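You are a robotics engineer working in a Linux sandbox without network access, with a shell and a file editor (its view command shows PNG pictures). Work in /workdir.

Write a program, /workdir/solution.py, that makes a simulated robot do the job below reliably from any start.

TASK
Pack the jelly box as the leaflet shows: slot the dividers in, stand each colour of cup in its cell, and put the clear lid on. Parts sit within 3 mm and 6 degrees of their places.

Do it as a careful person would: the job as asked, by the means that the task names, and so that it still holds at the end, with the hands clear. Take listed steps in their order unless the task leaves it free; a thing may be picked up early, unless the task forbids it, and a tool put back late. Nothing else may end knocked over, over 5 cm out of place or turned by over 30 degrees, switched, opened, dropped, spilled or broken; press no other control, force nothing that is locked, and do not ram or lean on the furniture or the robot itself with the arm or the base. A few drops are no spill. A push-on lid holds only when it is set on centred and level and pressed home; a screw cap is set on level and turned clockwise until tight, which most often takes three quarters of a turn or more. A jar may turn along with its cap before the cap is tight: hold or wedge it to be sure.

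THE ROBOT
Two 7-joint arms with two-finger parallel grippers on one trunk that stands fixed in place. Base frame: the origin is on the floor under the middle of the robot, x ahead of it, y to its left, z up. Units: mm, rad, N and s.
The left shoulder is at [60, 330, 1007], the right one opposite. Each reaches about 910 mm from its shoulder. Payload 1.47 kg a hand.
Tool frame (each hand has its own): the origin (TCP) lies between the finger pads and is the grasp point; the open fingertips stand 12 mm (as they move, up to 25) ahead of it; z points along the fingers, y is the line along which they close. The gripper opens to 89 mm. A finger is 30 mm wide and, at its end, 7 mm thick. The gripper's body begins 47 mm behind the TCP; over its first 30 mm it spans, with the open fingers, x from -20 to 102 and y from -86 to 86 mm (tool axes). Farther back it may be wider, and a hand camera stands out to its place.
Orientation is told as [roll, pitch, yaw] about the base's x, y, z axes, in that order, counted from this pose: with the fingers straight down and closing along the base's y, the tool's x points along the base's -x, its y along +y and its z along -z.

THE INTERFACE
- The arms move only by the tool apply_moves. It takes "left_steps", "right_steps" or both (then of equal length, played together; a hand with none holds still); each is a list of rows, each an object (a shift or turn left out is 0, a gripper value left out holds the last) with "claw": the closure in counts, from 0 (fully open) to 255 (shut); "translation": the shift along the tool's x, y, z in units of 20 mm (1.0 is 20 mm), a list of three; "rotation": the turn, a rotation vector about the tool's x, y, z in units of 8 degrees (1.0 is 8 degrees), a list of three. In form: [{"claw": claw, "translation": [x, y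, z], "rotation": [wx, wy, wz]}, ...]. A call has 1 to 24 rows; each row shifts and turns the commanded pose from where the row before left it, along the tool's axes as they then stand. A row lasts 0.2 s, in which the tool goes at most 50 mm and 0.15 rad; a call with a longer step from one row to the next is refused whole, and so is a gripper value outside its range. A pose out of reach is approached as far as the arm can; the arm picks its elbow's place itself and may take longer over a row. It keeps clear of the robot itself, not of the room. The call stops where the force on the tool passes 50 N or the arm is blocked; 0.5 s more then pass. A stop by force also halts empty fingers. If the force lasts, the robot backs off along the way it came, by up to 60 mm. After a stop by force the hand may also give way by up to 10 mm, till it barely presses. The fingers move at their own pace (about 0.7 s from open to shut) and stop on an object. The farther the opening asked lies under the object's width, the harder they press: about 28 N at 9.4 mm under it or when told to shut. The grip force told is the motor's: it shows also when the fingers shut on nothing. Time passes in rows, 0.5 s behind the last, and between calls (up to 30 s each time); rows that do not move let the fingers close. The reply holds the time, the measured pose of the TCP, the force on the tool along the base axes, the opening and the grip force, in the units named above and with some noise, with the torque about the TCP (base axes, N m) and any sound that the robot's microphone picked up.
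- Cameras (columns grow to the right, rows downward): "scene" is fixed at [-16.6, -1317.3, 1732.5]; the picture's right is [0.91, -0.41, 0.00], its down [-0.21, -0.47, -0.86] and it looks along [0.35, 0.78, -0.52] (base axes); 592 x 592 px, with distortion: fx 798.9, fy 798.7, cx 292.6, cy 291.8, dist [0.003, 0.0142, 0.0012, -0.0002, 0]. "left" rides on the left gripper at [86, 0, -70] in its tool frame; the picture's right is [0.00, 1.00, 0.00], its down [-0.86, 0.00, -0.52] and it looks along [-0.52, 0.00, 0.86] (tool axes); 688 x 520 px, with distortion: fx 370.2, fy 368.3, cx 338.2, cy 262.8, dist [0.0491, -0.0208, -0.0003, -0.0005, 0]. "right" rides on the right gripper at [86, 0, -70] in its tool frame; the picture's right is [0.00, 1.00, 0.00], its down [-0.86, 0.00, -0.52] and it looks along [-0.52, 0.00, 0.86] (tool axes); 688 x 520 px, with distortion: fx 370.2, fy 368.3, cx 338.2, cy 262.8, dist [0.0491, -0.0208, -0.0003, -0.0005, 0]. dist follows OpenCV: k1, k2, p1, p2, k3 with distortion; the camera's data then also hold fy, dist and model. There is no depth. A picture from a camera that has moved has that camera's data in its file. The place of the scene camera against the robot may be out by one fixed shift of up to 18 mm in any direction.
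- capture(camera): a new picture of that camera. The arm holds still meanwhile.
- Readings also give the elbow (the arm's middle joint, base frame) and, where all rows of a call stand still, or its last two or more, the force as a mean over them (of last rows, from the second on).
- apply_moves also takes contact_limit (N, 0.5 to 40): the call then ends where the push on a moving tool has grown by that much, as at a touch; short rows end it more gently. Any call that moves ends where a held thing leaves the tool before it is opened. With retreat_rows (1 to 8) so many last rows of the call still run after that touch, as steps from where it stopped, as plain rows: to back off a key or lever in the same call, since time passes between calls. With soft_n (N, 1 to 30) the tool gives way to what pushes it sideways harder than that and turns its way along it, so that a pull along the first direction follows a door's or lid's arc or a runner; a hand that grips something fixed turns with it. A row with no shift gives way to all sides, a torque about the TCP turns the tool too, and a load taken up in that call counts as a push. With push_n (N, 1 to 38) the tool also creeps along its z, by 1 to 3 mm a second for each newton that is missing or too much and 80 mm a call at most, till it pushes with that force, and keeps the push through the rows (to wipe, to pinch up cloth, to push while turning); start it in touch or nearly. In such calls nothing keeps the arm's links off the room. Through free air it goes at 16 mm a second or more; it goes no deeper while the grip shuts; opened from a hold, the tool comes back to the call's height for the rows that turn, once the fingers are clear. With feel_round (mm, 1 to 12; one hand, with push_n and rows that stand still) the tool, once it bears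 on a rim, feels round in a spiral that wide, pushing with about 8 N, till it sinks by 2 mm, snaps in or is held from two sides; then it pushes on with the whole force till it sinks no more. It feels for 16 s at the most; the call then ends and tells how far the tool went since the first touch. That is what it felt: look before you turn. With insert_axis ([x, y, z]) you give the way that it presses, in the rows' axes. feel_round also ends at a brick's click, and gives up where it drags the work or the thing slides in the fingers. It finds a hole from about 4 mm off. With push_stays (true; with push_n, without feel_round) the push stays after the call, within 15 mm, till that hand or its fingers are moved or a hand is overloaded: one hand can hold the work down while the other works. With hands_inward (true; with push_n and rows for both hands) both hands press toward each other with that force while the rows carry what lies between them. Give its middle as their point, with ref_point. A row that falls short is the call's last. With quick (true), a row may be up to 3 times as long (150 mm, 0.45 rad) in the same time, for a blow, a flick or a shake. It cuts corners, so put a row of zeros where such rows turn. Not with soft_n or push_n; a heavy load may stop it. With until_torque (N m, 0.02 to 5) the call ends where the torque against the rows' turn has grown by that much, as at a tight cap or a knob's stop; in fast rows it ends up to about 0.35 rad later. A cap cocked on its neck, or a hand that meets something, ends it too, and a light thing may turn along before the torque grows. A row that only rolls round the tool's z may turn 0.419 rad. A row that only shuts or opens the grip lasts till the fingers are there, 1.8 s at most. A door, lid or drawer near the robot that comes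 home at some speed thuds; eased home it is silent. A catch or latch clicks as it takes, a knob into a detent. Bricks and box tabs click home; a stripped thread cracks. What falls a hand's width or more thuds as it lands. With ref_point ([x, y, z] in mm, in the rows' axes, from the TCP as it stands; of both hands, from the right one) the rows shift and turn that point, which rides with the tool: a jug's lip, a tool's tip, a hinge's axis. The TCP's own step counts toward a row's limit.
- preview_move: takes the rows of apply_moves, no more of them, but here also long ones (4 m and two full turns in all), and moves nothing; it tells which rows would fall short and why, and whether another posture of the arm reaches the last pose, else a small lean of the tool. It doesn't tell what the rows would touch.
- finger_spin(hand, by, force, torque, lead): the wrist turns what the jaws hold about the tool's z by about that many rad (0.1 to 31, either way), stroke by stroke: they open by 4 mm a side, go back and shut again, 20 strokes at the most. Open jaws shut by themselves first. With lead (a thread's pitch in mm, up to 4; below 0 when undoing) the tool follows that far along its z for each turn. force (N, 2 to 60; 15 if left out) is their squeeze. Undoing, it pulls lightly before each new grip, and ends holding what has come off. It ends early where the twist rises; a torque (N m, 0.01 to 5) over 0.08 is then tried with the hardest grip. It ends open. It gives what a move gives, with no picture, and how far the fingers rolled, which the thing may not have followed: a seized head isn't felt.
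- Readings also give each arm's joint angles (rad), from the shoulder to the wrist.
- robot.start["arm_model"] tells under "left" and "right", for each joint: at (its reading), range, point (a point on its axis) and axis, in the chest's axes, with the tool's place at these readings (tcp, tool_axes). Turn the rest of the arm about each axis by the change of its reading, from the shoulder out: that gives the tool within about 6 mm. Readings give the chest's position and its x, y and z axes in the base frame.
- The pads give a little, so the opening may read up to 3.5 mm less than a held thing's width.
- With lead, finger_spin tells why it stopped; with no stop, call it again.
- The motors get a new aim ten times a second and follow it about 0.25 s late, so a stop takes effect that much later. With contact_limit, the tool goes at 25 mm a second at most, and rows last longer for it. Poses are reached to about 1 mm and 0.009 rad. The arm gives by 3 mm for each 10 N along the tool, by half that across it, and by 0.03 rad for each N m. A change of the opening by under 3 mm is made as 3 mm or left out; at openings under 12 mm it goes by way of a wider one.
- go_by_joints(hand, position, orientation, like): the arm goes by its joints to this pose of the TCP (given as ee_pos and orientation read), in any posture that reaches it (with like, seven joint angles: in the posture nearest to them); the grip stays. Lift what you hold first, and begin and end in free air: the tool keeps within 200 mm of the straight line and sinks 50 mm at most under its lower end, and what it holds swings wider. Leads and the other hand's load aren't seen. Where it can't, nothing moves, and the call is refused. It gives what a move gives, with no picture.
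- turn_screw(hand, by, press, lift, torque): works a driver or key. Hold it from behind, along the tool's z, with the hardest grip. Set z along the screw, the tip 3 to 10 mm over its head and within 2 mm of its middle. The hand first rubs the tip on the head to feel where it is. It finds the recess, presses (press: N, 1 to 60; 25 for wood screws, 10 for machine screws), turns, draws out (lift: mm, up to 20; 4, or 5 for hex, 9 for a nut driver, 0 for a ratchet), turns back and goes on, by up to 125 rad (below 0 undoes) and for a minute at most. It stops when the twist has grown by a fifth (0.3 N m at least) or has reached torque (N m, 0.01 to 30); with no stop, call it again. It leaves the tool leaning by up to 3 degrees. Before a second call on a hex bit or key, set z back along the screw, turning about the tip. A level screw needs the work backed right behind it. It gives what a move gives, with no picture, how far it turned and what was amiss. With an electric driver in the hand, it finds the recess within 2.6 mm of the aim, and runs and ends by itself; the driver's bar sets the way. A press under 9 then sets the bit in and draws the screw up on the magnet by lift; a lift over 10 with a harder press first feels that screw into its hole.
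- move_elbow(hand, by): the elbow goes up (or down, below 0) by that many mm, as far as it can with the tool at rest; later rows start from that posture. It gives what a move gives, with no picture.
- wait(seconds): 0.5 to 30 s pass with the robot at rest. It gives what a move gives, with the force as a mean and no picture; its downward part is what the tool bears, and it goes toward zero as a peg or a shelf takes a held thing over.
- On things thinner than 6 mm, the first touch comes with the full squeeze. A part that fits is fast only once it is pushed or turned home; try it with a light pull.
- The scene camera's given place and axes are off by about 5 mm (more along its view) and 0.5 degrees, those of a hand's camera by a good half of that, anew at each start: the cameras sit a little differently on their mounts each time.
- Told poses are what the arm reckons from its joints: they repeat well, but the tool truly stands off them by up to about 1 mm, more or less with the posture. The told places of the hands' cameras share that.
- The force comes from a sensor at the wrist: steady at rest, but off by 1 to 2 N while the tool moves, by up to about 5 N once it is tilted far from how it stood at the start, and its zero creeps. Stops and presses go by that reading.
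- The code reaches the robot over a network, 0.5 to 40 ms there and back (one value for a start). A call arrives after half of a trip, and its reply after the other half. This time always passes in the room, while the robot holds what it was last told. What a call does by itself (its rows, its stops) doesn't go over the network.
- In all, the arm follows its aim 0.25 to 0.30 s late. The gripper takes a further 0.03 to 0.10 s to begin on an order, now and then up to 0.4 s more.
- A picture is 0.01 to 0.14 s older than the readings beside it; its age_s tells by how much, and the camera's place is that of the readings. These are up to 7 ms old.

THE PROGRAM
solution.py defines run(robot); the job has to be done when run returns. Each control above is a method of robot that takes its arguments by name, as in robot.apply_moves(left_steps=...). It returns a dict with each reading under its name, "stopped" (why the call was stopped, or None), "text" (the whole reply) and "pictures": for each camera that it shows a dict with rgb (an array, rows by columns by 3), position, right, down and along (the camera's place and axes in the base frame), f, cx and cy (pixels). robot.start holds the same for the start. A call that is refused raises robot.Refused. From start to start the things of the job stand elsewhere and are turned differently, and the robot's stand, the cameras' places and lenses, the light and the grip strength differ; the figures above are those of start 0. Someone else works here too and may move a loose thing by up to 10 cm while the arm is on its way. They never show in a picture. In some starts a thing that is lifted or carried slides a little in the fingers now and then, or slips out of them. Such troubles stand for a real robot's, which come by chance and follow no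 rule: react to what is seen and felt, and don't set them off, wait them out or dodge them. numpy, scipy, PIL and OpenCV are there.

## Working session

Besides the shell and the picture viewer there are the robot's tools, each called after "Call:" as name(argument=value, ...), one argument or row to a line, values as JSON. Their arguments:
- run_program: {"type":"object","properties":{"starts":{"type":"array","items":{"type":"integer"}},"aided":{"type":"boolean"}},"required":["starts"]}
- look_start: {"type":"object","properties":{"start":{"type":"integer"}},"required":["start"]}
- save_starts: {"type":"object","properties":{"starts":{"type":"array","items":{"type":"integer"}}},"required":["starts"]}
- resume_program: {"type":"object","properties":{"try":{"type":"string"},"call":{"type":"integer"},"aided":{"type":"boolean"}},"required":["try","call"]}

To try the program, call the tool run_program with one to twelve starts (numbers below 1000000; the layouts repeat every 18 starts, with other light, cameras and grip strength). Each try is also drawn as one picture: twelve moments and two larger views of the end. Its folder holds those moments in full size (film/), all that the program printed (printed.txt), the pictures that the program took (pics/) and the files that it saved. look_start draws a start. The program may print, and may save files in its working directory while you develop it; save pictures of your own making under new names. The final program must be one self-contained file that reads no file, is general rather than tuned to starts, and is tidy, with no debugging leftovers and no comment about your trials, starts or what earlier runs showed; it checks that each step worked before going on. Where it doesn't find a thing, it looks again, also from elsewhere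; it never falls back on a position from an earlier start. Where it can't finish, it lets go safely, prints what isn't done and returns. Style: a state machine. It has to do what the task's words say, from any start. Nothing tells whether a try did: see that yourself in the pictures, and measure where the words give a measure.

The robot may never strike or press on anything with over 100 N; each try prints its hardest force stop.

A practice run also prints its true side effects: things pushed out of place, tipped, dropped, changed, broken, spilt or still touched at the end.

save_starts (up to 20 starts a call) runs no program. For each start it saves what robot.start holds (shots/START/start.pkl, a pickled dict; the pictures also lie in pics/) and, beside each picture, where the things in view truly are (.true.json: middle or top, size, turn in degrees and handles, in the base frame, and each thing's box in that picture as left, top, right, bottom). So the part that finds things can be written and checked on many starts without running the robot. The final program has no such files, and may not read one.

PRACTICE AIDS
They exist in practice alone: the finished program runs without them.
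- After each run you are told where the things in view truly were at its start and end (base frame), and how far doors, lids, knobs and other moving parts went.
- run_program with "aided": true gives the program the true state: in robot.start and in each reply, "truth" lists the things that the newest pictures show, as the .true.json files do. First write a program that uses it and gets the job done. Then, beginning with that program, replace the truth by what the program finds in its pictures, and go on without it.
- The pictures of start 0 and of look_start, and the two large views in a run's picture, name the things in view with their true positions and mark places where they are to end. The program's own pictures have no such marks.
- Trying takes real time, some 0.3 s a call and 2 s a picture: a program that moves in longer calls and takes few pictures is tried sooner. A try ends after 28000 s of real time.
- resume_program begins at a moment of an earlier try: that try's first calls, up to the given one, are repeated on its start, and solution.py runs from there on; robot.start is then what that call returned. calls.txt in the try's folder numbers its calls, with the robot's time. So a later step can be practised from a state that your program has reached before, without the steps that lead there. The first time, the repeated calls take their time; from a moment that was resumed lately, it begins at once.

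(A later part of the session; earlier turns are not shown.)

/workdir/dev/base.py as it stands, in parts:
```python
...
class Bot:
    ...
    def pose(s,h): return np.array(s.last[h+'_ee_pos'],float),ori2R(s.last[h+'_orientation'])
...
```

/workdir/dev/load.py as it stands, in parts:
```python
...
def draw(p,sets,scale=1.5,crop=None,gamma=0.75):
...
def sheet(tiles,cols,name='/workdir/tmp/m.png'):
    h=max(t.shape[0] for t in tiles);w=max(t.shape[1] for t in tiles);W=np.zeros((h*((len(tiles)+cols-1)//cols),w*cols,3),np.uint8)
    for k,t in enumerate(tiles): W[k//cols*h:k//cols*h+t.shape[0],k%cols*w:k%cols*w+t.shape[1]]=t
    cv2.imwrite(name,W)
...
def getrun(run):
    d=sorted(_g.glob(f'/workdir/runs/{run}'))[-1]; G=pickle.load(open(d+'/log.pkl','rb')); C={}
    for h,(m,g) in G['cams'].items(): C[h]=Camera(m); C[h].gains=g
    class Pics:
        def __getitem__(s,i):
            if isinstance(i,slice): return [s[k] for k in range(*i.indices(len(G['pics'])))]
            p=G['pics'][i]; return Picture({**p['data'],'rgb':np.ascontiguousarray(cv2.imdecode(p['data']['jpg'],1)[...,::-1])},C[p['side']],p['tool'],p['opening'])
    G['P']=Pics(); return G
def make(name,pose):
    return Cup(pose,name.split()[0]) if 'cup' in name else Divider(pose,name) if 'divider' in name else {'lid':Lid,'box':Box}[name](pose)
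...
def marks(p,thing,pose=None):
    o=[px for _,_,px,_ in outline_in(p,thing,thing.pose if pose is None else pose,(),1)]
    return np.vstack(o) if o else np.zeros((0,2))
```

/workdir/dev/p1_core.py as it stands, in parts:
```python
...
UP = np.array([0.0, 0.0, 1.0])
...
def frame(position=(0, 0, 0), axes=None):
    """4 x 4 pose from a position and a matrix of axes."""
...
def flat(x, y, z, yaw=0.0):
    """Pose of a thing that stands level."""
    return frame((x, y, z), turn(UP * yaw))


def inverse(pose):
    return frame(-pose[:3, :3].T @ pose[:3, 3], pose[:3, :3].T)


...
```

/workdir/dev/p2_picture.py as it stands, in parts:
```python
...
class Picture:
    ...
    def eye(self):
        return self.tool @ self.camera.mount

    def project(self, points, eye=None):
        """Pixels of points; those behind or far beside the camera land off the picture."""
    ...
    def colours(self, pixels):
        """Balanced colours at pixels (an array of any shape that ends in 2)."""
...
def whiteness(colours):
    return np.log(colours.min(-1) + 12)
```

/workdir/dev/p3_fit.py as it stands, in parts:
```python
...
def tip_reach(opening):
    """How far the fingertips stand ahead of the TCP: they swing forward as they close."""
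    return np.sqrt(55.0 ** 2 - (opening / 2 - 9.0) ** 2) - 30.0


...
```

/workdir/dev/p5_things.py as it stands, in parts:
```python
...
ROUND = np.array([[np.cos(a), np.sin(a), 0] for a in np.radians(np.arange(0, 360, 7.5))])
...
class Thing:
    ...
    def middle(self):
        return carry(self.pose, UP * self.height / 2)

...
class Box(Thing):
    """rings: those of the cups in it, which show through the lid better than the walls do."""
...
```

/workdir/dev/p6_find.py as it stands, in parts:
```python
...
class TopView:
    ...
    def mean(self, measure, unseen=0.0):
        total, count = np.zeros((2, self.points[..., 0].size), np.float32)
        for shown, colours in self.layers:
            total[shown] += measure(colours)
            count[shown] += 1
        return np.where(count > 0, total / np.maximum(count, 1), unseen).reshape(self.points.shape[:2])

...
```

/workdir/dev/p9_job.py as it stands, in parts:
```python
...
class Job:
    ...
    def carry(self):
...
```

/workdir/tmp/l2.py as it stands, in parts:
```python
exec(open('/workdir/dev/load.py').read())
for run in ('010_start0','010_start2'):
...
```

Call:
run_program(
  starts=[3,5,7,12,14,9],
  aided=true,
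)

```text
start 3: the program ran to its end; ended at 970 s after 791 calls; force stops 0; side effects: none; picture: runs/011_start3/film.png
truly, at the start (base frame, mm): blue gift box base middle [439.0, 53.0, 784.0], turned -36.0 degrees; long divider middle [399.0, -195.0, 789.0], turned -90.0 degrees; short divider middle [435.0, -135.0, 789.0], turned -90.0 degrees; short divider middle [435.0, -255.0, 789.0], turned -90.0 degrees; short divider middle [471.0, -195.0, 789.0], turned -90.0 degrees; red jelly cup middle [625.0, 397.0, 792.0], turned -143.0 degrees; orange jelly cup middle [510.0, 364.0, 792.0], turned 34.0 degrees; green jelly cup middle [319.0, 214.0, 777.0], turned -87.0 degrees; purple jelly cup middle [446.0, 258.0, 792.0], turned -44.0 degrees; red jelly cup middle [376.0, 366.0, 792.0], turned 14.0 degrees; orange jelly cup middle [608.0, 243.0, 792.0], turned -22.0 degrees; green jelly cup middle [379.0, 274.0, 792.0], turned -79.0 degrees; purple jelly cup middle [612.0, 312.0, 792.0], turned 32.0 degrees; clear lid middle [578.0, -195.0, 808.0], turned -90.0 degrees; divider holder middle [435.0, -195.0, 777.0], turned -90.0 degrees; brown work board middle [505.0, 60.0, 764.0], turned -90.0 degrees
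truly, at the end (base frame, mm): blue gift box base middle [440.0, 53.0, 784.0], turned -36.0 degrees; long divider middle [440.0, 53.0, 788.0], turned -36.0 degrees; short divider middle [400.0, 83.0, 788.0], turned 54.0 degrees; short divider middle [481.0, 23.0, 788.0], turned -126.0 degrees; short divider middle [441.0, 53.0, 788.0], turned -127.0 degrees; red jelly cup middle [517.0, 28.0, 796.0], turned -150.0 degrees; orange jelly cup middle [475.0, 59.0, 796.0], turned -3.0 degrees; green jelly cup middle [435.0, 87.0, 796.0], turned -168.0 degrees; purple jelly cup middle [486.0, -13.0, 796.0], turned -65.0 degrees; red jelly cup middle [364.0, 78.0, 796.0], turned -39.0 degrees; orange jelly cup middle [403.0, 48.0, 796.0], turned -74.0 degrees; green jelly cup middle [445.0, 18.0, 796.0], turned -146.0 degrees; purple jelly cup middle [394.0, 119.0, 796.0], turned -79.0 degrees; clear lid middle [440.0, 52.0, 812.0], turned -36.0 degrees
The box is packed and the lid is on.

start 5: the program ran to its end; ended at 1773 s after 1521 calls; force stops 0; side effects: none; picture: runs/011_start5/film.png
truly, at the start (base frame, mm): blue gift box base middle [675.0, 10.0, 784.0], turned -90.0 degrees; long divider middle [549.0, -245.0, 789.0], turned -90.0 degrees; short divider middle [585.0, -185.0, 789.0], turned -90.0 degrees; short divider middle [585.0, -305.0, 789.0], turned -90.0 degrees; short divider middle [621.0, -245.0, 789.0], turned -90.0 degrees; red jelly cup middle [709.0, 290.0, 792.0], turned -156.0 degrees; orange jelly cup middle [549.0, 421.0, 777.0], turned -6.0 degrees; green jelly cup middle [702.0, 372.0, 792.0], turned -98.0 degrees; purple jelly cup middle [567.0, 99.0, 792.0], turned -55.0 degrees; red jelly cup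 middle [782.0, 344.0, 792.0], turned -54.0 degrees; orange jelly cup middle [530.0, 321.0, 792.0], turned 108.0 degrees; green jelly cup middle [626.0, 365.0, 792.0], turned 69.0 degrees; purple jelly cup middle [561.0, 230.0, 792.0], turned -70.0 degrees; clear lid middle [728.0, -245.0, 808.0], turned -90.0 degrees; divider holder middle [585.0, -245.0, 777.0], turned -90.0 degrees; brown work board middle [655.0, 10.0, 764.0], turned -90.0 degrees
truly, at the end (base frame, mm): blue gift box base middle [674.0, 10.0, 784.0], turned -90.0 degrees; long divider middle [674.0, 10.0, 788.0], turned -90.0 degrees; short divider middle [674.0, 60.0, 788.0], turned 0.0 degrees; short divider middle [674.0, -40.0, 788.0], turned -180.0 degrees; short divider middle [674.0, 10.0, 788.0], turned 0.0 degrees; red jelly cup middle [650.0, 84.0, 796.0], turned 158.0 degrees; orange jelly cup middle [700.0, -16.0, 796.0], turned -94.0 degrees; green jelly cup middle [700.0, 36.0, 796.0], turned -68.0 degrees; purple jelly cup middle [648.0, -63.0, 796.0], turned -56.0 degrees; red jelly cup middle [701.0, -66.0, 796.0], turned -84.0 degrees; orange jelly cup middle [649.0, 37.0, 796.0], turned 17.0 degrees; green jelly cup middle [649.0, -14.0, 796.0], turned 9.0 degrees; purple jelly cup middle [701.0, 84.0, 796.0], turned -115.0 degrees; clear lid middle [663.0, 25.0, 833.0], turned -92.0 degrees
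setback: the lid has slipped out of the fingers
setback: the box is not to be seen
setback: the box is not where it was
setback: the purple cup is not where it was
setback: the box is not to be seen
setback: the box is not to be seen
setback: the box is not to be seen
setback: the box is not to be seen
Not done: purple cup, lid

start 7: the program ran to its end; ended at 1137 s after 929 calls; force stops 0; side effects: none; picture: runs/011_start7/film.png
truly, at the start (base frame, mm): blue gift box base middle [625.0, -40.0, 784.0], turned -90.0 degrees; long divider middle [499.0, -295.0, 789.0], turned -90.0 degrees; short divider middle [535.0, -235.0, 789.0], turned -90.0 degrees; short divider middle [535.0, -355.0, 789.0], turned -90.0 degrees; short divider middle [571.0, -295.0, 789.0], turned -90.0 degrees; red jelly cup middle [524.0, 34.0, 792.0], turned -34.0 degrees; orange jelly cup middle [427.0, 144.0, 777.0], turned -64.0 degrees; green jelly cup middle [708.0, 315.0, 792.0], turned 150.0 degrees; purple jelly cup middle [521.0, 299.0, 792.0], turned -131.0 degrees; red jelly cup middle [491.0, -50.0, 792.0], turned 59.0 degrees; orange jelly cup middle [711.0, 242.0, 792.0], turned -103.0 degrees; green jelly cup middle [536.0, 136.0, 792.0], turned -12.0 degrees; purple jelly cup middle [792.0, 151.0, 777.0], turned 61.0 degrees; clear lid middle [678.0, -295.0, 808.0], turned -90.0 degrees; divider holder middle [535.0, -295.0, 777.0], turned -90.0 degrees; brown work board middle [605.0, -40.0, 764.0], turned -90.0 degrees
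truly, at the end (base frame, mm): blue gift box base middle [627.0, -38.0, 784.0], turned -90.0 degrees; long divider middle [627.0, -38.0, 788.0], turned -90.0 degrees; short divider middle [627.0, 13.0, 788.0], turned 0.0 degrees; short divider middle [627.0, -38.0, 788.0], turned 0.0 degrees; short divider middle [626.0, -88.0, 788.0], turned 0.0 degrees; red jelly cup middle [651.0, -113.0, 796.0], turned -49.0 degrees; orange jelly cup middle [650.0, -62.0, 796.0], turned -12.0 degrees; green jelly cup middle [652.0, -14.0, 796.0], turned 135.0 degrees; purple jelly cup middle [603.0, -114.0, 796.0], turned -132.0 degrees; red jelly cup middle [601.0, 37.0, 796.0], turned 119.0 degrees; orange jelly cup middle [600.0, -13.0, 796.0], turned -73.0 degrees; green jelly cup middle [601.0, -65.0, 796.0], turned 77.0 degrees; purple jelly cup middle [792.0, 151.0, 777.0], turned 61.0 degrees; clear lid middle [678.0, -295.0, 808.0], turned -90.0 degrees; divider holder middle [535.0, -295.0, 777.0], turned -90.0 degrees
setback: no way to get hold of: purple cup
setback: no way to get hold of: purple cup
setback: no way to get hold of: purple cup
setback: no way to get hold of: purple cup
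Not done: purple cup, lid

start 12: the program ran to its end; ended at 1127 s after 954 calls; force stops 0; side effects: none; picture: runs/011_start12/film.png
truly, at the start (base frame, mm): blue gift box base middle [706.0, -11.0, 784.0], turned -89.0 degrees; long divider middle [549.0, -295.0, 789.0], turned -90.0 degrees; short divider middle [585.0, -235.0, 789.0], turned -90.0 degrees; short divider middle [585.0, -355.0, 789.0], turned -90.0 degrees; short divider middle [621.0, -295.0, 789.0], turned -90.0 degrees; red jelly cup middle [523.0, 192.0, 792.0], turned 137.0 degrees; orange jelly cup middle [580.0, 277.0, 792.0], turned -35.0 degrees; green jelly cup middle [661.0, 144.0, 792.0], turned 64.0 degrees; purple jelly cup middle [491.0, 45.0, 783.0], turned 173.0 degrees; red jelly cup middle [781.0, 143.0, 792.0], turned -116.0 degrees; orange jelly cup middle [715.0, 283.0, 792.0], turned -163.0 degrees; green jelly cup middle [643.0, 352.0, 783.0], turned 107.0 degrees; purple jelly cup middle [538.0, -72.0, 792.0], turned -126.0 degrees; clear lid middle [728.0, -295.0, 808.0], turned -90.0 degrees; divider holder middle [585.0, -295.0, 777.0], turned -90.0 degrees; brown work board middle [655.0, -40.0, 764.0], turned -90.0 degrees
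truly, at the end (base frame, mm): blue gift box base middle [633.0, -36.0, 784.0], turned -89.0 degrees; long divider middle [633.0, -36.0, 788.0], turned -89.0 degrees; short divider middle [634.0, -87.0, 788.0], turned 2.0 degrees; short divider middle [633.0, -36.0, 788.0], turned 1.0 degrees; short divider middle [631.0, 14.0, 788.0], turned 1.0 degrees; red jelly cup middle [607.0, 39.0, 796.0], turned 79.0 degrees; orange jelly cup middle [607.0, -13.0, 796.0], turned -108.0 degrees; green jelly cup middle [659.0, -10.0, 796.0], turned 111.0 degrees; purple jelly cup middle [610.0, -112.0, 796.0], turned 174.0 degrees; red jelly cup middle [660.0, -111.0, 796.0], turned -129.0 degrees; orange jelly cup middle [660.0, -62.0, 796.0], turned 125.0 degrees; green jelly cup middle [609.0, -62.0, 796.0], turned 35.0 degrees; purple jelly cup middle [656.0, 39.0, 796.0], turned -78.0 degrees; clear lid middle [633.0, -36.0, 812.0], turned -89.0 degrees
setback: the pictures of the box don't agree
setback: the orange cup has slipped out of the fingers
The box is packed and the lid is on.

start 14: the program ran to its end; ended at 351 s after 283 calls; force stops 0; side effects: none; picture: runs/011_start14/film.png
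truly, at the start (base frame, mm): blue gift box base middle [682.0, 110.0, 784.0], turned 16.0 degrees; long divider middle [599.0, -145.0, 789.0], turned -90.0 degrees; short divider middle [635.0, -85.0, 789.0], turned -90.0 degrees; short divider middle [635.0, -205.0, 789.0], turned -90.0 degrees; short divider middle [671.0, -145.0, 789.0], turned -90.0 degrees; red jelly cup middle [633.0, 240.0, 792.0], turned 72.0 degrees; orange jelly cup middle [579.0, 394.0, 792.0], turned -111.0 degrees; green jelly cup middle [521.0, 277.0, 777.0], turned -64.0 degrees; purple jelly cup middle [726.0, 262.0, 792.0], turned 169.0 degrees; red jelly cup middle [610.0, 479.0, 792.0], turned 90.0 degrees; orange jelly cup middle [748.0, 369.0, 792.0], turned 65.0 degrees; green jelly cup middle [649.0, 309.0, 792.0], turned 168.0 degrees; purple jelly cup middle [826.0, 423.0, 792.0], turned -126.0 degrees; clear lid middle [778.0, -145.0, 808.0], turned -90.0 degrees; divider holder middle [635.0, -145.0, 777.0], turned -90.0 degrees; brown work board middle [705.0, 110.0, 764.0], turned -90.0 degrees
truly, at the end (base frame, mm): blue gift box base middle [682.0, 111.0, 784.0], turned 16.0 degrees; long divider middle [682.0, 111.0, 788.0], turned 16.0 degrees; short divider middle [682.0, 111.0, 788.0], turned -74.0 degrees; short divider middle [634.0, 97.0, 788.0], turned -74.0 degrees; short divider middle [670.0, -145.0, 789.0], turned -90.0 degrees; red jelly cup middle [633.0, 240.0, 792.0], turned 72.0 degrees; orange jelly cup middle [579.0, 394.0, 792.0], turned -111.0 degrees; green jelly cup middle [521.0, 277.0, 777.0], turned -64.0 degrees; purple jelly cup middle [726.0, 262.0, 792.0], turned 169.0 degrees; red jelly cup middle [610.0, 479.0, 792.0], turned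 90.0 degrees; orange jelly cup middle [748.0, 369.0, 792.0], turned 65.0 degrees; purple jelly cup middle [826.0, 423.0, 792.0], turned -126.0 degrees; clear lid middle [778.0, -145.0, 808.0], turned -90.0 degrees; brown work board middle [705.0, 110.0, 764.0], turned -90.0 degrees; divider holder middle [634.0, -145.0, 777.0], turned -90.0 degrees; leaflet middle [973.0, 70.0, 893.0], turned -89.0 degrees
tion.py", line 1423, in run
    state = state()
  File "solution.py", line 1597, in choose
    self.move = plan_move(room, self.arms, thing, self.resting_places(thing, stage))
                ~~~~~~~~~^^^^^^^^^^^^^^^^^^^^^^^^^^^^^^^^^^^^^^^^^^^^^^^^^^^^^^^^^^^
  File "solution.py", line 1367, in plan_move
    cost += best_pose(room, arm, thing, poses, grip.pose, opening, ignored)[0]
            ~~~~~~~~~^^^^^^^^^^^^^^^^^^^^^^^^^^^^^^^^^^^^^^^^^^^^^^^^^^^^^^
  File "solution.py", line 1356, in best_pose
    return (cost.min(), *options[cost.argmin()], joints[cost.argmin()])
            ~~~~~~~~^^
    return umr_minimum(a, axis, None, out, keepdims, initial, where)
ValueError: zero-size array to reduction operation minimum which has no identity

start 9: the program ran to its end; ended at 893 s after 737 calls; force stops 0; side effects: none; picture: runs/011_start9/film.png
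truly, at the start (base frame, mm): blue gift box base middle [646.0, 23.0, 784.0], turned -96.0 degrees; long divider middle [499.0, -245.0, 789.0], turned -90.0 degrees; short divider middle [535.0, -185.0, 789.0], turned -90.0 degrees; short divider middle [535.0, -305.0, 789.0], turned -90.0 degrees; short divider middle [571.0, -245.0, 789.0], turned -90.0 degrees; red jelly cup middle [533.0, 263.0, 792.0], turned -92.0 degrees; orange jelly cup middle [592.0, 233.0, 792.0], turned 12.0 degrees; green jelly cup middle [679.0, 189.0, 792.0], turned -147.0 degrees; purple jelly cup middle [620.0, 401.0, 783.0], turned 45.0 degrees; red jelly cup middle [503.0, -28.0, 792.0], turned 70.0 degrees; orange jelly cup middle [440.0, 252.0, 783.0], turned -31.0 degrees; green jelly cup middle [487.0, 431.0, 777.0], turned -175.0 degrees; purple jelly cup middle [488.0, 155.0, 792.0], turned 2.0 degrees; clear lid middle [707.0, -230.0, 808.0], turned -89.0 degrees; divider holder middle [535.0, -245.0, 777.0], turned -90.0 degrees; brown work board middle [605.0, 10.0, 764.0], turned -90.0 degrees
truly, at the end (base frame, mm): blue gift box base middle [647.0, 23.0, 784.0], turned -96.0 degrees; long divider middle [647.0, 23.0, 788.0], turned -96.0 degrees; short divider middle [647.0, 23.0, 788.0], turned -6.0 degrees; short divider middle [653.0, 73.0, 788.0], turned -6.0 degrees; short divider middle [642.0, -27.0, 788.0], turned -7.0 degrees; red jelly cup middle [665.0, -54.0, 796.0], turned -83.0 degrees; orange jelly cup middle [625.0, 51.0, 796.0], turned 51.0 degrees; green jelly cup middle [620.0, -1.0, 796.0], turned 132.0 degrees; purple jelly cup middle [681.0, 96.0, 796.0], turned 39.0 degrees; red jelly cup middle [630.0, 102.0, 796.0], turned 154.0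 degrees; orange jelly cup middle [670.0, -3.0, 796.0], turned 8.0 degrees; green jelly cup middle [675.0, 46.0, 796.0], turned -106.0 degrees; purple jelly cup middle [614.0, -49.0, 796.0], turned 11.0 degrees; clear lid middle [647.0, 24.0, 812.0], turned -96.0 degrees
The box is packed and the lid is on.
```

```bash
cd /workdir
python3 dev/brief.py 011 | cut -c1-170
```

```text
# 011_start12 1120 == finish p194 cpu89
  !! calibrate_cameras 150 SETBACK the pictures of the box don't agree
296 world 13 []
340 lond r c0/12 o2 d-2 seat[1.2, 0.1, -1.2]
394 shod r c0/9 o2 d1 seat[0.0, -0.9, 0.1] ERR(ins sho  p89 [-0.8, 0.6, -2.7]) ERR(gra sho  p90 [-0.9, 1.4, -2.8])
450 shod r c0/19 o2 HERR[0.2, -0.5, -3.4] HERR[-0.8, -0.3, -3.3] d-3 seat[0.3, 0.4, 0.0]
502 shod r c0/12 o2 d-2 seat[0.9, 0.7, -0.7]
554 purc r c0/10 o36 d-1 seat[-0.2, -0.6, -1.1]
610 grec l c0/10 o36 slid[1.8, -0.1, -6.0]-0.8 d-1 seat[-0.3, -0.4, -1.4]
656 orac l c0/12 o36 DIP(32.50,0.10)
  !! carry 661 SETBACK the orange cup has slipped out of the fingers
757 world 13 []
794 orac l c0/11 o36 d-1 seat[-1.1, -0.2, -0.6]
843 redc l c0/11 o36 d-1 seat[0.1, -1.2, -1.3]
891 redc l c24/36 o36 slid[2.1, 0.0, -2.6]-2.8 HERR[-1.7, 0.6, -3.1] d-2 seat[-0.3, 0.5, -0.6]
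936 orac l c12/34 o36 d-1 seat[-1.0, -0.9, -1.3]
979 grec l c0/17 o36 d-1 seat[-0.2, -1.0, -0.4]
1024 purc l c0/18 o36 slid[0.4, -0.0, -4.6]-0.3 d-1 seat[-1.1, 0.4, -0.8] CHECK_CONTENTS
1086 lidl r c0/6 o40 d-1 seat[-0.4, 0.4, -1.9]
# 011_start14 
153 world 13 []
188 lond r c10/24 o2 d-2 seat[0.8, -0.3, 0.3]
252 shod l c0/17 o2 d-1 seat[0.1, -0.3, -0.8]
313 shod r c10/26 o2 d1 seat[-0.4, -1.0, 0.2]
  !! choose 351 Traceback (most recent call last):
# 011_start3 967 == finish p143 cpu79
157 world 13 []
199 lond r c0/8 o2 d0 seat[0.1, 0.1, 0.9]
250 shod r c0/11 o2 d-0 seat[-0.4, 0.8, 0.6]
302 shod r c0/9 o2 d1 seat[0.1, -0.1, 1.1]
353 shod r c0/12 o2 d-0 seat[-0.3, 0.0, 1.0]
425 purc l c0/12 o36 d-2 seat[-2.2, 0.2, -1.0]
472 purc l c0/15 o36 d-1 seat[-0.3, 1.4, -0.7]
520 grec l c0/13 o36 d-1 seat[0.7, 0.5, -0.8]
568 orac l c0/14 o36 slid[3.5, 0.2, -1.9]-1.8 HERR[3.8, -1.4, -1.8] HERR[3.1, -0.3, -1.0] d-2 seat[1.0, 0.8, -0.7]
619 redc l c0/14 o36 slid[3.5, 0.1, -2.4]-2.1 HERR[4.7, -1.4, -2.2] slid[-3.4, 0.4, 2.7]2.1 d-0 seat[0.4, 0.0, -0.9]
671 redc l c12/26 o36 d-2 seat[-1.4, -0.1, -0.7]
717 orac l c0/14 o36 slid[0.7, 0.4, -3.7]0.2 d-1 seat[0.3, 0.0, -0.6]
768 purc l c0/15 o36 d-1 seat[0.2, -0.8, -0.7]
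827 grec r c40/51 o36 d-2
874 grec l c0/15 o36 d-1 seat[-0.9, 0.7, -0.6] CHECK_CONTENTS
932 lidl r c0/7 o40 d2 seat[-1.0, 0.2, -0.3]
# 011_start5 1764 == give_up p333 cpu137
160 world 13 []
202 lond r c0/18 o2 d-3 seat[1.2, -0.4, -1.3]
253 shod r c0/17 o2 d-2 seat[1.3, 0.1, 0.0]
308 shod r c0/11 o2 d-0 seat[-0.1, 0.4, -1.0]
365 shod r c10/25 o2 d1 seat[0.2, 0.9, 0.8]
420 purc r c0/10 o36 d-2 seat[1.2, 0.6, -0.8]
476 grec l c0/11 o36 slid[2.3, 0.2, -1.9]-0.2 d-2 seat[-2.1, -0.7, -0.8]
526 grec l c0/15 o36 slid[2.7, 0.2, -2.5]-0.2 HERR[-0.5, -4.0, -0.8] HERR[-0.4, -4.5, -0.9] ERR(ali box  p84 [-0.9, -3.0, 1.1]) d-2 seat[0.1, 0.0, -0.2]
580 orac l c0/11 o36 slid[3.0, 0.1, -1.4]-0.1 d-2 ERR(ver ora  p93 [-1.1, -2.6, 1.1]) seat[-2.1, 0.3, 0.0] ERR(ins ora  p95 [-1.1, -2.6, 0.5]) ERR(gra ora  p96 [-1.0, -2.
631 orac l c0/13 o36 HERR[-1.3, -3.8, -0.9] HERR[-0.8, -4.8, -0.7] d-2 seat[2.2, -0.1, -0.3]
678 orac l c0/13 o36 slid[2.5, 0.2, -2.0]0.1 HERR[-0.4, -4.7, -1.4] HERR[-0.5, -4.3, -0.7] d-2 seat[2.3, 0.1, -0.3]
726 orac l c0/13 o36 HERR[0.0, -3.8, -0.4] HERR[-0.6, -4.2, -0.4] d-2 seat[0.8, 0.0, -0.1]
772 redc l c0/12 o36 slid[2.2, 0.2, -1.6]0.3 d-2 seat[-1.6, -0.5, -0.1] ERR(ins red  p123 [-0.1, -2.8, -0.3]) ERR(gra red  p124 [-0.1, -2.6, 0.3])
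821 redc l c24/39 o36 slid[2.2, 0.3, -3.0]-2.0 HERR[-3.9, -0.7, -2.5] HERR[-3.5, -1.4, -2.5] d-3 seat[-0.3, -1.1, -0.3]
874 grec l c12/25 o36 slid[1.5, 0.3, -2.5]-0.1 HERR[-2.8, -3.2, -1.0] HERR[-3.5, -3.1, -1.7] d-3 ERR(ver gre  p135 [-1.3, -2.7, 1.2]) seat[0.4, -1.8, 0.1]
925 purc l c0/21 o36 slid[2.7, 0.3, -2.2]-0.0 HERR[-3.2, 0.2, -1.0] HERR[-2.6, -0.2, -0.8] d-2 seat[-1.4, -0.9, -0.3] ERR(gra ora  p145 [-0.0, -2.7, 0.5])
984 orac l c40/53 o35 HERR[-0.9, -0.3, -2.6] d-3
1026 orac l c12/31 o35 slid[1.4, 0.3, -2.6]0.1 HERR[-2.4, 0.3, -0.7] d-2 seat[-2.3, -0.1, -0.7]
1076 orac l c12/41 o35 slid[1.9, 0.4, -2.2]-0.2 HERR[-2.8, -0.9, -1.3] HERR[-2.5, -0.7, -0.8] d-2 seat[-1.4, -0.3, -0.3] CHECK_CONTENTS ERR(che ora  p163 [-1.8, -2.6, 0.2
1141 lidl r c10/18 o40 DIP(28.80,0.10)
  !! carry 1146 SETBACK the lid has slipped out of the fingers
  !! recognise 1219 SETBACK the box is not to be seen
1317 world 13 [('lon', [174.5, 80.1, -0.2]), ('sho', [172.7, 28.7, 1.1]), ('sho', [174.3, -22.0, 0.1]), ('sho', [173.7, 78.4, 1.9]), ('pur', [121.3, -69.5, -0.7]), ('gre'
 CHECK_CONTENTS ERR(che box  p214 [176.9, 80.9, 1.1]) ERR(che box  p214 [172.8, 79.2, 1.1])
  !! check_contents 1339 SETBACK the box is not where it was
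1412 world 12 []
 CHECK_CONTENTS
  !! check_contents 1432 SETBACK the purple cup is not where it was
  !! recognise 1512 SETBACK the box is not to be seen
  !! recognise 1608 SETBACK the box is not to be seen
  !! recognise 1693 SETBACK the box is not to be seen
  !! recognise 1764 SETBACK the box is not to be seen
 GIVE_UP
# 011_start7 1115 == give_up p190 cpu119
159 world 13 []
206 lond r c0/10 o2 HERR[0.1, -1.8, -2.4] d8 ERR(ver lon  p44 [-0.4, -0.8, -11.9]) seat[-1.5, -0.3, 0.5]
259 shod r c0/12 o2 d-1 seat[-0.1, -0.4, -0.4]
323 shod r c0/11 o2 HERR[0.2, 0.3, -2.4] HERR[-0.2, 0.5, -2.4] d-2 seat[1.5, -0.5, -1.9]
375 shod r c0/12 o2 HERR[-0.0, 0.1, -2.6] HERR[0.4, -0.0, -2.4] d-2 seat[0.1, -0.1, -0.6]
436 purc l c12/22 o36 slid[2.3, 0.1, -2.1]-1.2 HERR[-2.1, -0.2, -2.5] HERR[-1.9, -0.3, -2.9] d-2 seat[-0.8, -1.8, -0.0]
487 grec l c0/13 o36 slid[2.9, 0.0, -1.6]-1.0 HERR[-0.2, 2.4, -2.5] d-1 seat[-1.7, 0.2, 0.0]
548 orac l c0/15 o36 slid[2.8, 0.0, -1.7]-0.8 d-1 seat[-0.8, 1.0, 0.1]
594 redc l c0/12 o36 d-0 seat[-0.9, 0.3, 0.0]
648 redc r c0/9 o36 d-1 seat[-0.3, 1.0, -1.3]
706 grec l c0/15 o36 d-0 seat[-1.1, 0.2, 0.3]
765 orac l c40/50 o36 d-2
815 orac r c0/16 o36 d-1 seat[0.4, 1.7, -1.8]
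  !! choose 844 SETBACK no way to get hold of: purple cup
918 world 13 []
  !! choose 918 SETBACK no way to get hold of: purple cup
1026 world 13 []
  !! choose 1026 SETBACK no way to get hold of: purple cup
1115 world 13 []
  !! choose 1115 SETBACK no way to get hold of: purple cup
 GIVE_UP
# 011_start9 889 == finish p136 cpu84
149 world 13 []
193 lond r c0/12 o2 d-1 seat[-1.1, 0.2, 0.8]
245 shod r c0/12 o2 d-1 seat[-0.2, 0.7, -0.2] ERR(ins sho  p53 [-0.7, 1.6, -2.7]) ERR(gra sho  p54 [-0.7, 2.0, -2.9])
298 shod r c0/14 o2 HERR[-0.5, 0.9, -3.1] HERR[-0.0, 0.4, -2.8] d-2 seat[0.1, 0.1, 1.1] ERR(gra sho  p61 [0.1, 1.1, -2.6])
351 shod r c0/22 o2 HERR[-0.6, 0.8, -2.8] HERR[-0.8, 1.1, -2.8] d-2 seat[-0.1, 0.9, 0.9]
404 purc r c0/11 o36 d-0 seat[-0.0, -0.5, -0.9]
464 grec l c0/13 o36 d-1 seat[-1.7, -0.9, -0.4]
508 orac l c0/14 o36 d-1 seat[0.1, -0.2, -0.2]
554 redc l c0/15 o36 HERR[-0.7, -2.6, -1.9] d-1 seat[1.0, -0.0, -0.7]
601 redc l c12/26 o36 HERR[-2.3, -1.1, -2.3] HERR[-2.0, -1.1, -2.5] d-1 seat[-0.1, -0.8, -0.5]
649 orac l c0/24 o36 HERR[-1.1, -2.3, -2.2] d-1 seat[0.9, 0.1, -0.9]
699 purc l c0/13 o36 HERR[-1.7, -1.7, -2.4] d-1 seat[-0.2, -0.8, -1.0]
756 grec l c40/52 o36 d-0
797 grec l c0/17 o36 d-1 seat[-0.5, -0.5, -0.0] CHECK_CONTENTS ERR(che pur  p128 [-1.2, -1.4, -2.6]) ERR(che gre  p128 [-1.8, -0.4, -2.6])
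860 lidl r c0/12 o40 slid[-0.3, -0.2, -0.9]-3.9 d-0 seat[0.1, -0.8, -0.7]
```

```bash
cd /workdir && for d in runs/011_start{3,5,7,9,12,14} runs/010_start{0,2}; do echo $d; grep -E " (cal|touch) " $d/log.txt | cut -c1-120; done; cat > tmp/c1.py <<'E'
exec(open('/workdir/dev/load.py').read())
tiles=[]
G=getrun('011_start5')
I=[i for i,p in enumerate(G['pics']) if p['state']=='calibrate_cameras']
box=Box([e for e in G['events'] if e['kind']=='world'][0]['box'])
for i in I:
    p=G['P'][i]; t=draw(p,[(marks(p,box),(0,255,255))],0.55); 
    cv2.putText(t,f"{i} {G['pics'][i]['side']} yaw{np.degrees(np.arctan2(-p.tool[0,1],p.tool[1,1])):.0f} tilt{np.degrees(np.arccos(-p.tool[2,2])):.0f} d{np.linalg.norm(p.eye[:3,3]-box.pose[:3,3]):.0f}",(4,14),0,0.5,(0,0,255),2); tiles.append(t)
sheet(tiles,5)
E
python3 tmp/c1.py
```

```text
runs/011_start3
113 cal [440.4  52.1 767.1] [1.  1.  0.9 0.9 0.9 1.  0.9] [ 0.5 -0.8 -0.6]
122 touch True 773.70 [-0.2  0.   0.9]
124 cal [440.4  52.1 769.7] [1.  1.  0.9 0.9 0.9 1.  0.9] [ 0.1  1.3 -2.2]
157 cal [438.7  53.1 769.7] [0.9 0.9 1.  0.9 0.9 1.  1. ] [-0.6 -1.   2.2]
runs/011_start5
112 cal [673.8   7.9 771.1] [1.  1.  1.  0.9 1.  1.  1. ] [-0.8 -0.  -5.4]
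123 touch True 774.09 [-0.1 -0.1  0.1]
125 cal [674.    7.9 770.1] [1.  1.  1.  0.9 1.  1.  0.9] [-0.2 -0.3  0.8]
160 cal [674.7  10.2 770.1] [0.9 1.  1.  0.9 0.9 1.  1. ] [-0.1  1.1  0.4]
runs/011_start7
118 cal [624.9 -40.2 769.4] [0.9 0.9 1.  1.  0.9 0.9 1. ] [2.1 2.  0.4]
129 touch True 772.63 [-0.3  0.2  0.3]
131 cal [624.9 -40.2 768.6] [1.  0.9 1.  1.  0.9 0.9 1. ] [-0.  -0.3  0.6]
159 cal [625.1 -40.2 768.6] [1.  1.  1.  0.9 1.  0.9 0.9] [ 0.2  1.8 -2.9]
runs/011_start9
105 cal [645.   21.7 767.8] [0.9 0.9 1.  0.9 0.9 0.8 0.7] [-0.7  1.7 -0.5]
115 touch True 772.18 [0.1 0.  0.6]
116 cal [645.   21.7 768.2] [0.9 0.9 1.  0.9 0.9 0.8 0.7] [ 0.1  0.1 -0.3]
149 cal [645.8  24.2 768.2] [1.  1.  0.9 0.9 0.9 1.  1. ] [ 0.7 -3.   1.7]
runs/011_start12
112 cal [705.8 -11.  769.1] [0.9 1.  1.  0.9 0.9 1.  1. ] [ 0.7 -0.7 -0.3]
122 touch True 773.20 [-0.4  0.   1.1]
123 cal [705.8 -11.  769.2] [0.9 0.9 1.  0.9 0.9 1.  1. ] [ 0.  -0.  -0.1]
150 cal [729.  -28.7 769.2] [0.3 0.3 0.4 0.  0.  0.3 0.3] [-0.4 -0.4  4.4]
260 cal [632.  -37.1 767.3] [1.  1.  1.  1.  0.9 1.  1. ] [-0.2 -0.4  1.4]
270 touch True 773.12 [-0.4 -0.3  0.6]
272 cal [632.  -37.2 769.1] [1.  1.  1.  1.  0.9 1.  1. ] [ 0.6  0.6 -1.5]
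296 cal [632.1 -37.3 769.1] [1.  1.  1.  1.  0.9 1.  0.9] [3.  3.7 6.6]
runs/011_start14
105 cal [682.1 109.5 769. ] [0.9 1.  1.  0.9 0.9 0.9 0.9] [ 1.2 -1.9  2.7]
116 touch True 773.17 [ 0.1 -0.1  0.4]
118 cal [682.1 109.5 769.2] [0.8 1.  0.9 0.9 0.8 0.7 0.7] [ 0.2 -0.  -0.3]
153 cal [681.4 109.4 769.2] [1.  0.9 1.  1.  0.9 0.9 0.9] [-0.9  0.4  5. ]
runs/010_start0
107 cal [627.8  16.6 768.9] [1.  1.  1.  1.  0.9 0.9 0.8] [ 0.3 -2.3 -4.7]
117 touch True 773.19 [0.  0.  0.3]
119 cal [627.8  16.6 769.2] [1.  1.  1.  1.  0.9 0.8 0.8] [ 0.1  0.  -0.2]
154 cal [628.6  16.5 769.2] [0.9 1.  1.  1.  0.9 1.  1. ] [0.7 0.8 5.4]
runs/010_start2
105 cal [608.5 122.6 771.8] [0.8 0.9 0.9 1.  0.8 0.7 0.8] [ 0.8 -1.9 -1.5]
116 touch True 773.89 [-0.5  0.2  0.6]
118 cal [608.5 122.6 769.9] [0.8 0.9 0.9 1.  0.8 0.7 0.8] [-0.  -1.   1.6]
152 cal [607.6 122.7 769.9] [1.  1.  1.  1.  0.9 0.8 0.8] [ 1.8 -2.7 -3.3]
```

View /workdir/tmp/m.png

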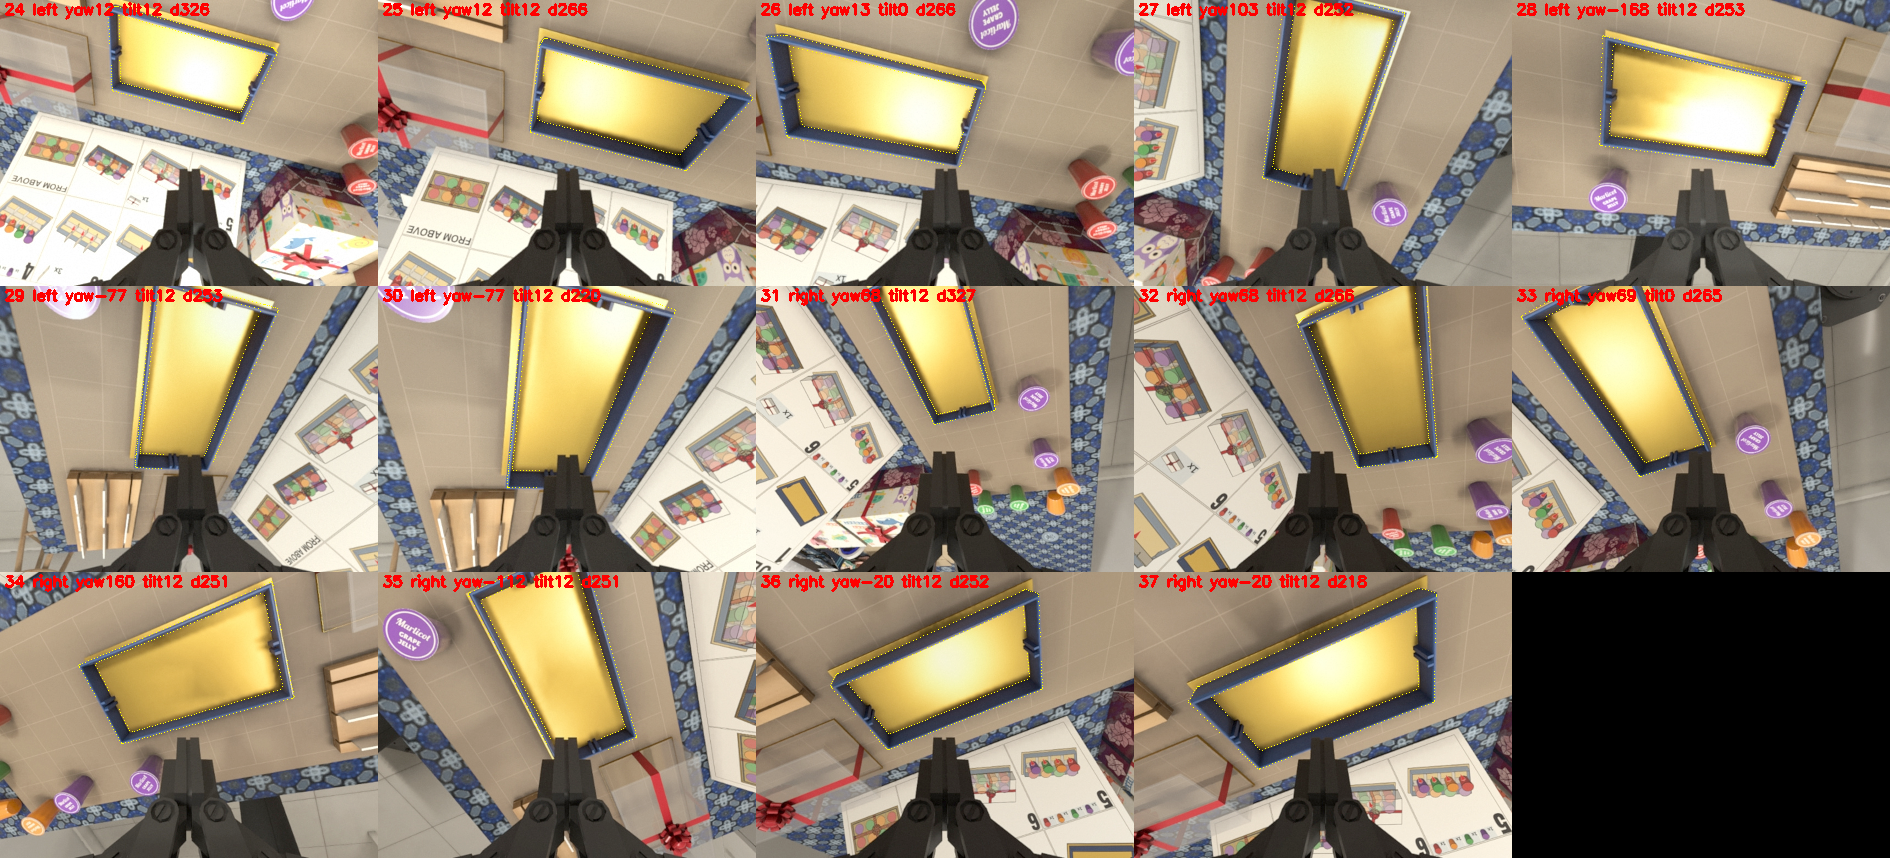

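```bash
cd /workdir && cat > tmp/h4.py <<'E'
exec(open('/workdir/dev/load.py').read())
from scipy.optimize import least_squares
def ell(p,top):
    rs=np.arange(14.5,20,0.05); pts=ROUND[:,None]*rs[None,:,None]
    w=whiteness(p.colours(p.project(carry(top,pts))))
    w=w-ndimage.uniform_filter1d(w,70,axis=1); r=rs[ndimage.gaussian_filter1d(w,6,axis=1).argmax(1)]
    P=ROUND[:,:2]*r[:,None]
    f=lambda v: (np.hypot((P[:,0]-v[0])/v[2],(P[:,1]-v[1])/v[3])-1)*17
    s=least_squares(f,[0,0,17.4,17.4],loss='cauchy',f_scale=0.1); return np.r_[s.x,np.median(abs(s.fun))]
def tips(p):
    # outer edges of both fingertips on the plane x=15, a little behind the tip; and the tip's end
    tip=tip_reach(p.opening); out=[]
    for s in (-1,1):
        ys=p.opening/2+np.arange(3,11,0.05); P=np.stack(np.broadcast_arrays(15.,s*ys[:,None],tip-np.arange(4,9.)[None]),-1)
        v=np.log(p.colours(p.project(carry(p.tool,P))).mean(-1)+12).mean(1); out.append(ys[np.argmax(ndimage.gaussian_filter1d(v,3,order=1))]-p.opening/2)
    for s in (-1,1):
        zs=np.arange(-6,4,0.05); P=np.stack(np.broadcast_arrays(15.,s*(p.opening/2+np.arange(3.5,6,0.5))[None],tip+zs[:,None]),-1)
        v=np.log(p.colours(p.project(carry(p.tool,P))).mean(-1)+12).mean(1); out.append(zs[np.argmax(ndimage.gaussian_filter1d(v,3,order=1))])
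    return out
np.set_printoptions(precision=2)
for run in ('010_start0','010_start2','011_start3','011_start5','011_start7','011_start9','011_start12'):
    G=getrun(run)
    for side in ('left','right'):
        A=[];B=[];T=[]
        for k,e in enumerate(G['events']):
            if 'cup' not in e.get('name',''): continue
            i=e['n']-1; st=G['pics'][i]['state']
            if G['pics'][i]['side']!=side or abs(G['pics'][i]['tool'][2,2])<0.995: continue
            if e['kind']=='held' and st=='carry':
                p=G['P'][i]; A.append(np.r_[ell(p,e['before']@frame(UP*46)),p.opening])
            if e['kind']=='fit' and st=='grasp':
                p=G['P'][i]; yaw=np.arctan2(-p.tool[0,1],p.tool[1,1]); B.append(ell(p,flat(*carry(e['after'],UP*46),yaw))); T.append(tips(p))
        if A: print(run,side,len(A),'held',np.median(A,0),'free',np.median(B,0)[:4],'tips',np.median(T,0))
E
python3 tmp/h4.py
```

```text
010_start0 left 5 held [ 0.84 -0.   17.44 16.97  0.02 36.  ] free [ 0.26 -0.02 17.28 17.32] tips [ 7.15  7.4  -1.65 -1.6 ]
010_start0 right 2 held [ 0.14  0.47 17.35 16.97  0.03 36.25] free [ 0.1   0.19 17.31 17.34] tips [ 6.95  7.85 -1.7  -1.6 ]
010_start2 left 8 held [ 0.67 -0.39 17.61 17.13  0.04 35.9 ] free [ 0.18 -0.13 17.47 17.43] tips [ 8.05  7.32 -0.55 -0.63]
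011_start3 left 8 held [ 0.24  0.52 17.39 16.92  0.03 35.9 ] free [ 0.24  0.09 17.32 17.31] tips [ 6.77  7.87 -1.45 -1.55]
011_start5 left 8 held [ 0.37  0.19 17.2  16.65  0.03 35.6 ] free [ 0.3   0.04 17.22 17.27] tips [ 6.9   7.37 -2.23 -2.25]
011_start5 right 1 held [ 0.62  0.74 17.59 16.86  0.03 35.6 ] free [ 0.    0.06 17.39 17.38] tips [ 6.85  8.15 -1.9  -2.  ]
011_start7 left 4 held [ 0.64  0.02 17.37 16.81  0.02 35.9 ] free [ 0.28 -0.2  17.33 17.33] tips [ 7.3   7.35 -1.4  -1.5 ]
011_start7 right 2 held [ 0.08  0.15 17.53 16.94  0.03 35.75] free [ 0.17 -0.09 17.43 17.51] tips [ 8.97  7.65 -1.23 -1.38]
011_start9 left 6 held [ 0.36  0.38 17.43 16.9   0.03 36.  ] free [ 0.21  0.11 17.37 17.36] tips [ 6.95  7.77 -1.7  -1.43]
011_start9 right 1 held [ 0.2   0.46 17.31 16.81  0.02 36.  ] free [ 0.31  0.11 17.34 17.3 ] tips [ 6.9   8.1  -0.15 -0.1 ]
011_start12 left 5 held [ 0.25  0.05 17.63 16.89  0.05 35.9 ] free [ 0.29 -0.06 17.4  17.37] tips [ 7.67  8.15 -1.45 -1.2 ]
011_start12 right 1 held [ 0.47  0.56 17.36 16.98  0.03 35.9 ] free [ 0.4   0.22 17.39 17.35] tips [ 6.95  7.95 -1.45 -1.45]
```

```bash
cd /workdir && cat > tmp/h5.py <<'E'
exec(open('/workdir/dev/load.py').read())
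np.set_printoptions(precision=2)
def tr(G,i,name,near):
    c=[t for t in G['pics'][i]['truth'] if name in t['name']]
    return min(c,key=lambda t:np.linalg.norm(near-t['centre'])) if c else None
ALL={}
for run in ('010_start0','010_start2','011_start3','011_start5','011_start7','011_start9','011_start12'):
    G=getrun(run); E=G['events']; R={'meas':[],'open':[],'dead':[],'ver':[],'che':[]}
    for k,e in enumerate(E):
        if 'cup' not in e.get('name',''): continue
        i=e['n']-1; st=G['pics'][i]['state']; tool=G['pics'][i]['tool']; c=make(e['name'],e['after']); t=tr(G,i,c.colour,c.middle())
        if t is None: continue
        if e['kind']=='held' and st=='carry': nominal=inverse(tool)@e['before']
        if e['kind']=='held' and st=='align' and E[k+1].get('name')=='box' and t['tilt']<1:
            b=E[k+1]['after']; tb=tr(G,i,'box base',b[:3,3]); eb=(b[:3,3]-tb['centre'])[:2]
            prior=tool@nominal; top=prior@frame(UP*46); p_eye=(tool@G['cams'][G['pics'][i]['side']][0])[:3,3]
            sight=carry(inverse(top),p_eye)*[1,0,1]; sight/=np.linalg.norm(sight)
            slide=carry(inverse(top)@e['after'],UP*46); slide=slide-np.clip(slide[0]/sight[0],-4,4)*sight
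            for m,foot in (('meas',e['after'][:3,3]),('open',prior[:3,3]),('dead',carry(prior,slide))):
                R[m].append(((foot-t['centre'])[:2]-eb)@prior[:2,:2])
        if e['kind']=='fit' and st in('verify','check_contents') and t['tilt']<1:
            tb=tr(G,i,'box base',e['box'][:3,3])
            if tb: R[st[:3]].append((c.middle()-t['centre'])[:2]-(e['box'][:3,3]-tb['centre'])[:2])
    print(run,*[f"{m} {np.mean(v,0)} rms{np.sqrt(np.mean(np.sum(np.square(v),1))):.2f}" for m,v in R.items() if v])
    for m,v in R.items(): ALL.setdefault(m,[]).extend(v)
for m,v in ALL.items(): n=np.linalg.norm(v,axis=1); print(m,len(v),np.sqrt(np.mean(n**2)).round(2),np.sort(n)[-4:])
E
python3 tmp/h5.py
```

```text
010_start0 meas [-0.48 -0.08] rms0.90 open [-1.09 -0.11] rms1.15 dead [-1.1  -0.08] rms1.15 ver [-0.56 -0.07] rms0.99 che [-0.26 -0.28] rms0.59
010_start2 meas [ 0.29 -0.37] rms0.86 open [0.36 0.01] rms1.30 dead [ 0.36 -0.37] rms1.34 ver [0.34 0.16] rms1.08 che [0.57 0.43] rms0.84
011_start3 meas [0.55 0.41] rms1.11 open [-0.03 -0.1 ] rms0.75 dead [-0.02  0.41] rms0.85 ver [-0.67  0.22] rms0.96 che [-0.6   1.06] rms1.35
011_start5 meas [2.02 0.13] rms2.15 open [-0.37 -0.14] rms0.96 dead [-0.34  0.13] rms0.92 ver [-0.42 -0.49] rms0.92 che [-0.34 -0.42] rms0.73
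011_start7 meas [1.35 0.35] rms1.67 open [-0.8   0.29] rms1.26 dead [-0.79  0.34] rms1.29 ver [ 0.43 -0.37] rms0.76
011_start9 meas [0.48 0.43] rms1.12 open [-0.42  0.02] rms0.93 dead [-0.42  0.43] rms1.04 ver [ 0.18 -0.6 ] rms0.86 che [ 0.28 -0.4 ] rms0.71
011_start12 meas [0.78 0.47] rms1.08 open [0.3  0.38] rms0.70 dead [0.29 0.47] rms0.78 ver [-0.06  0.01] rms0.42 che [-0.23 -0.01] rms0.62
meas 39 1.49 [2.38 2.43 2.93 3.14]
open 39 1.01 [1.67 1.74 1.99 2.03]
dead 39 1.04 [1.7  1.79 1.93 1.95]
ver 62 0.89 [1.71 1.74 1.79 1.89]
che 49 0.85 [1.21 1.56 1.65 2.2 ]
```

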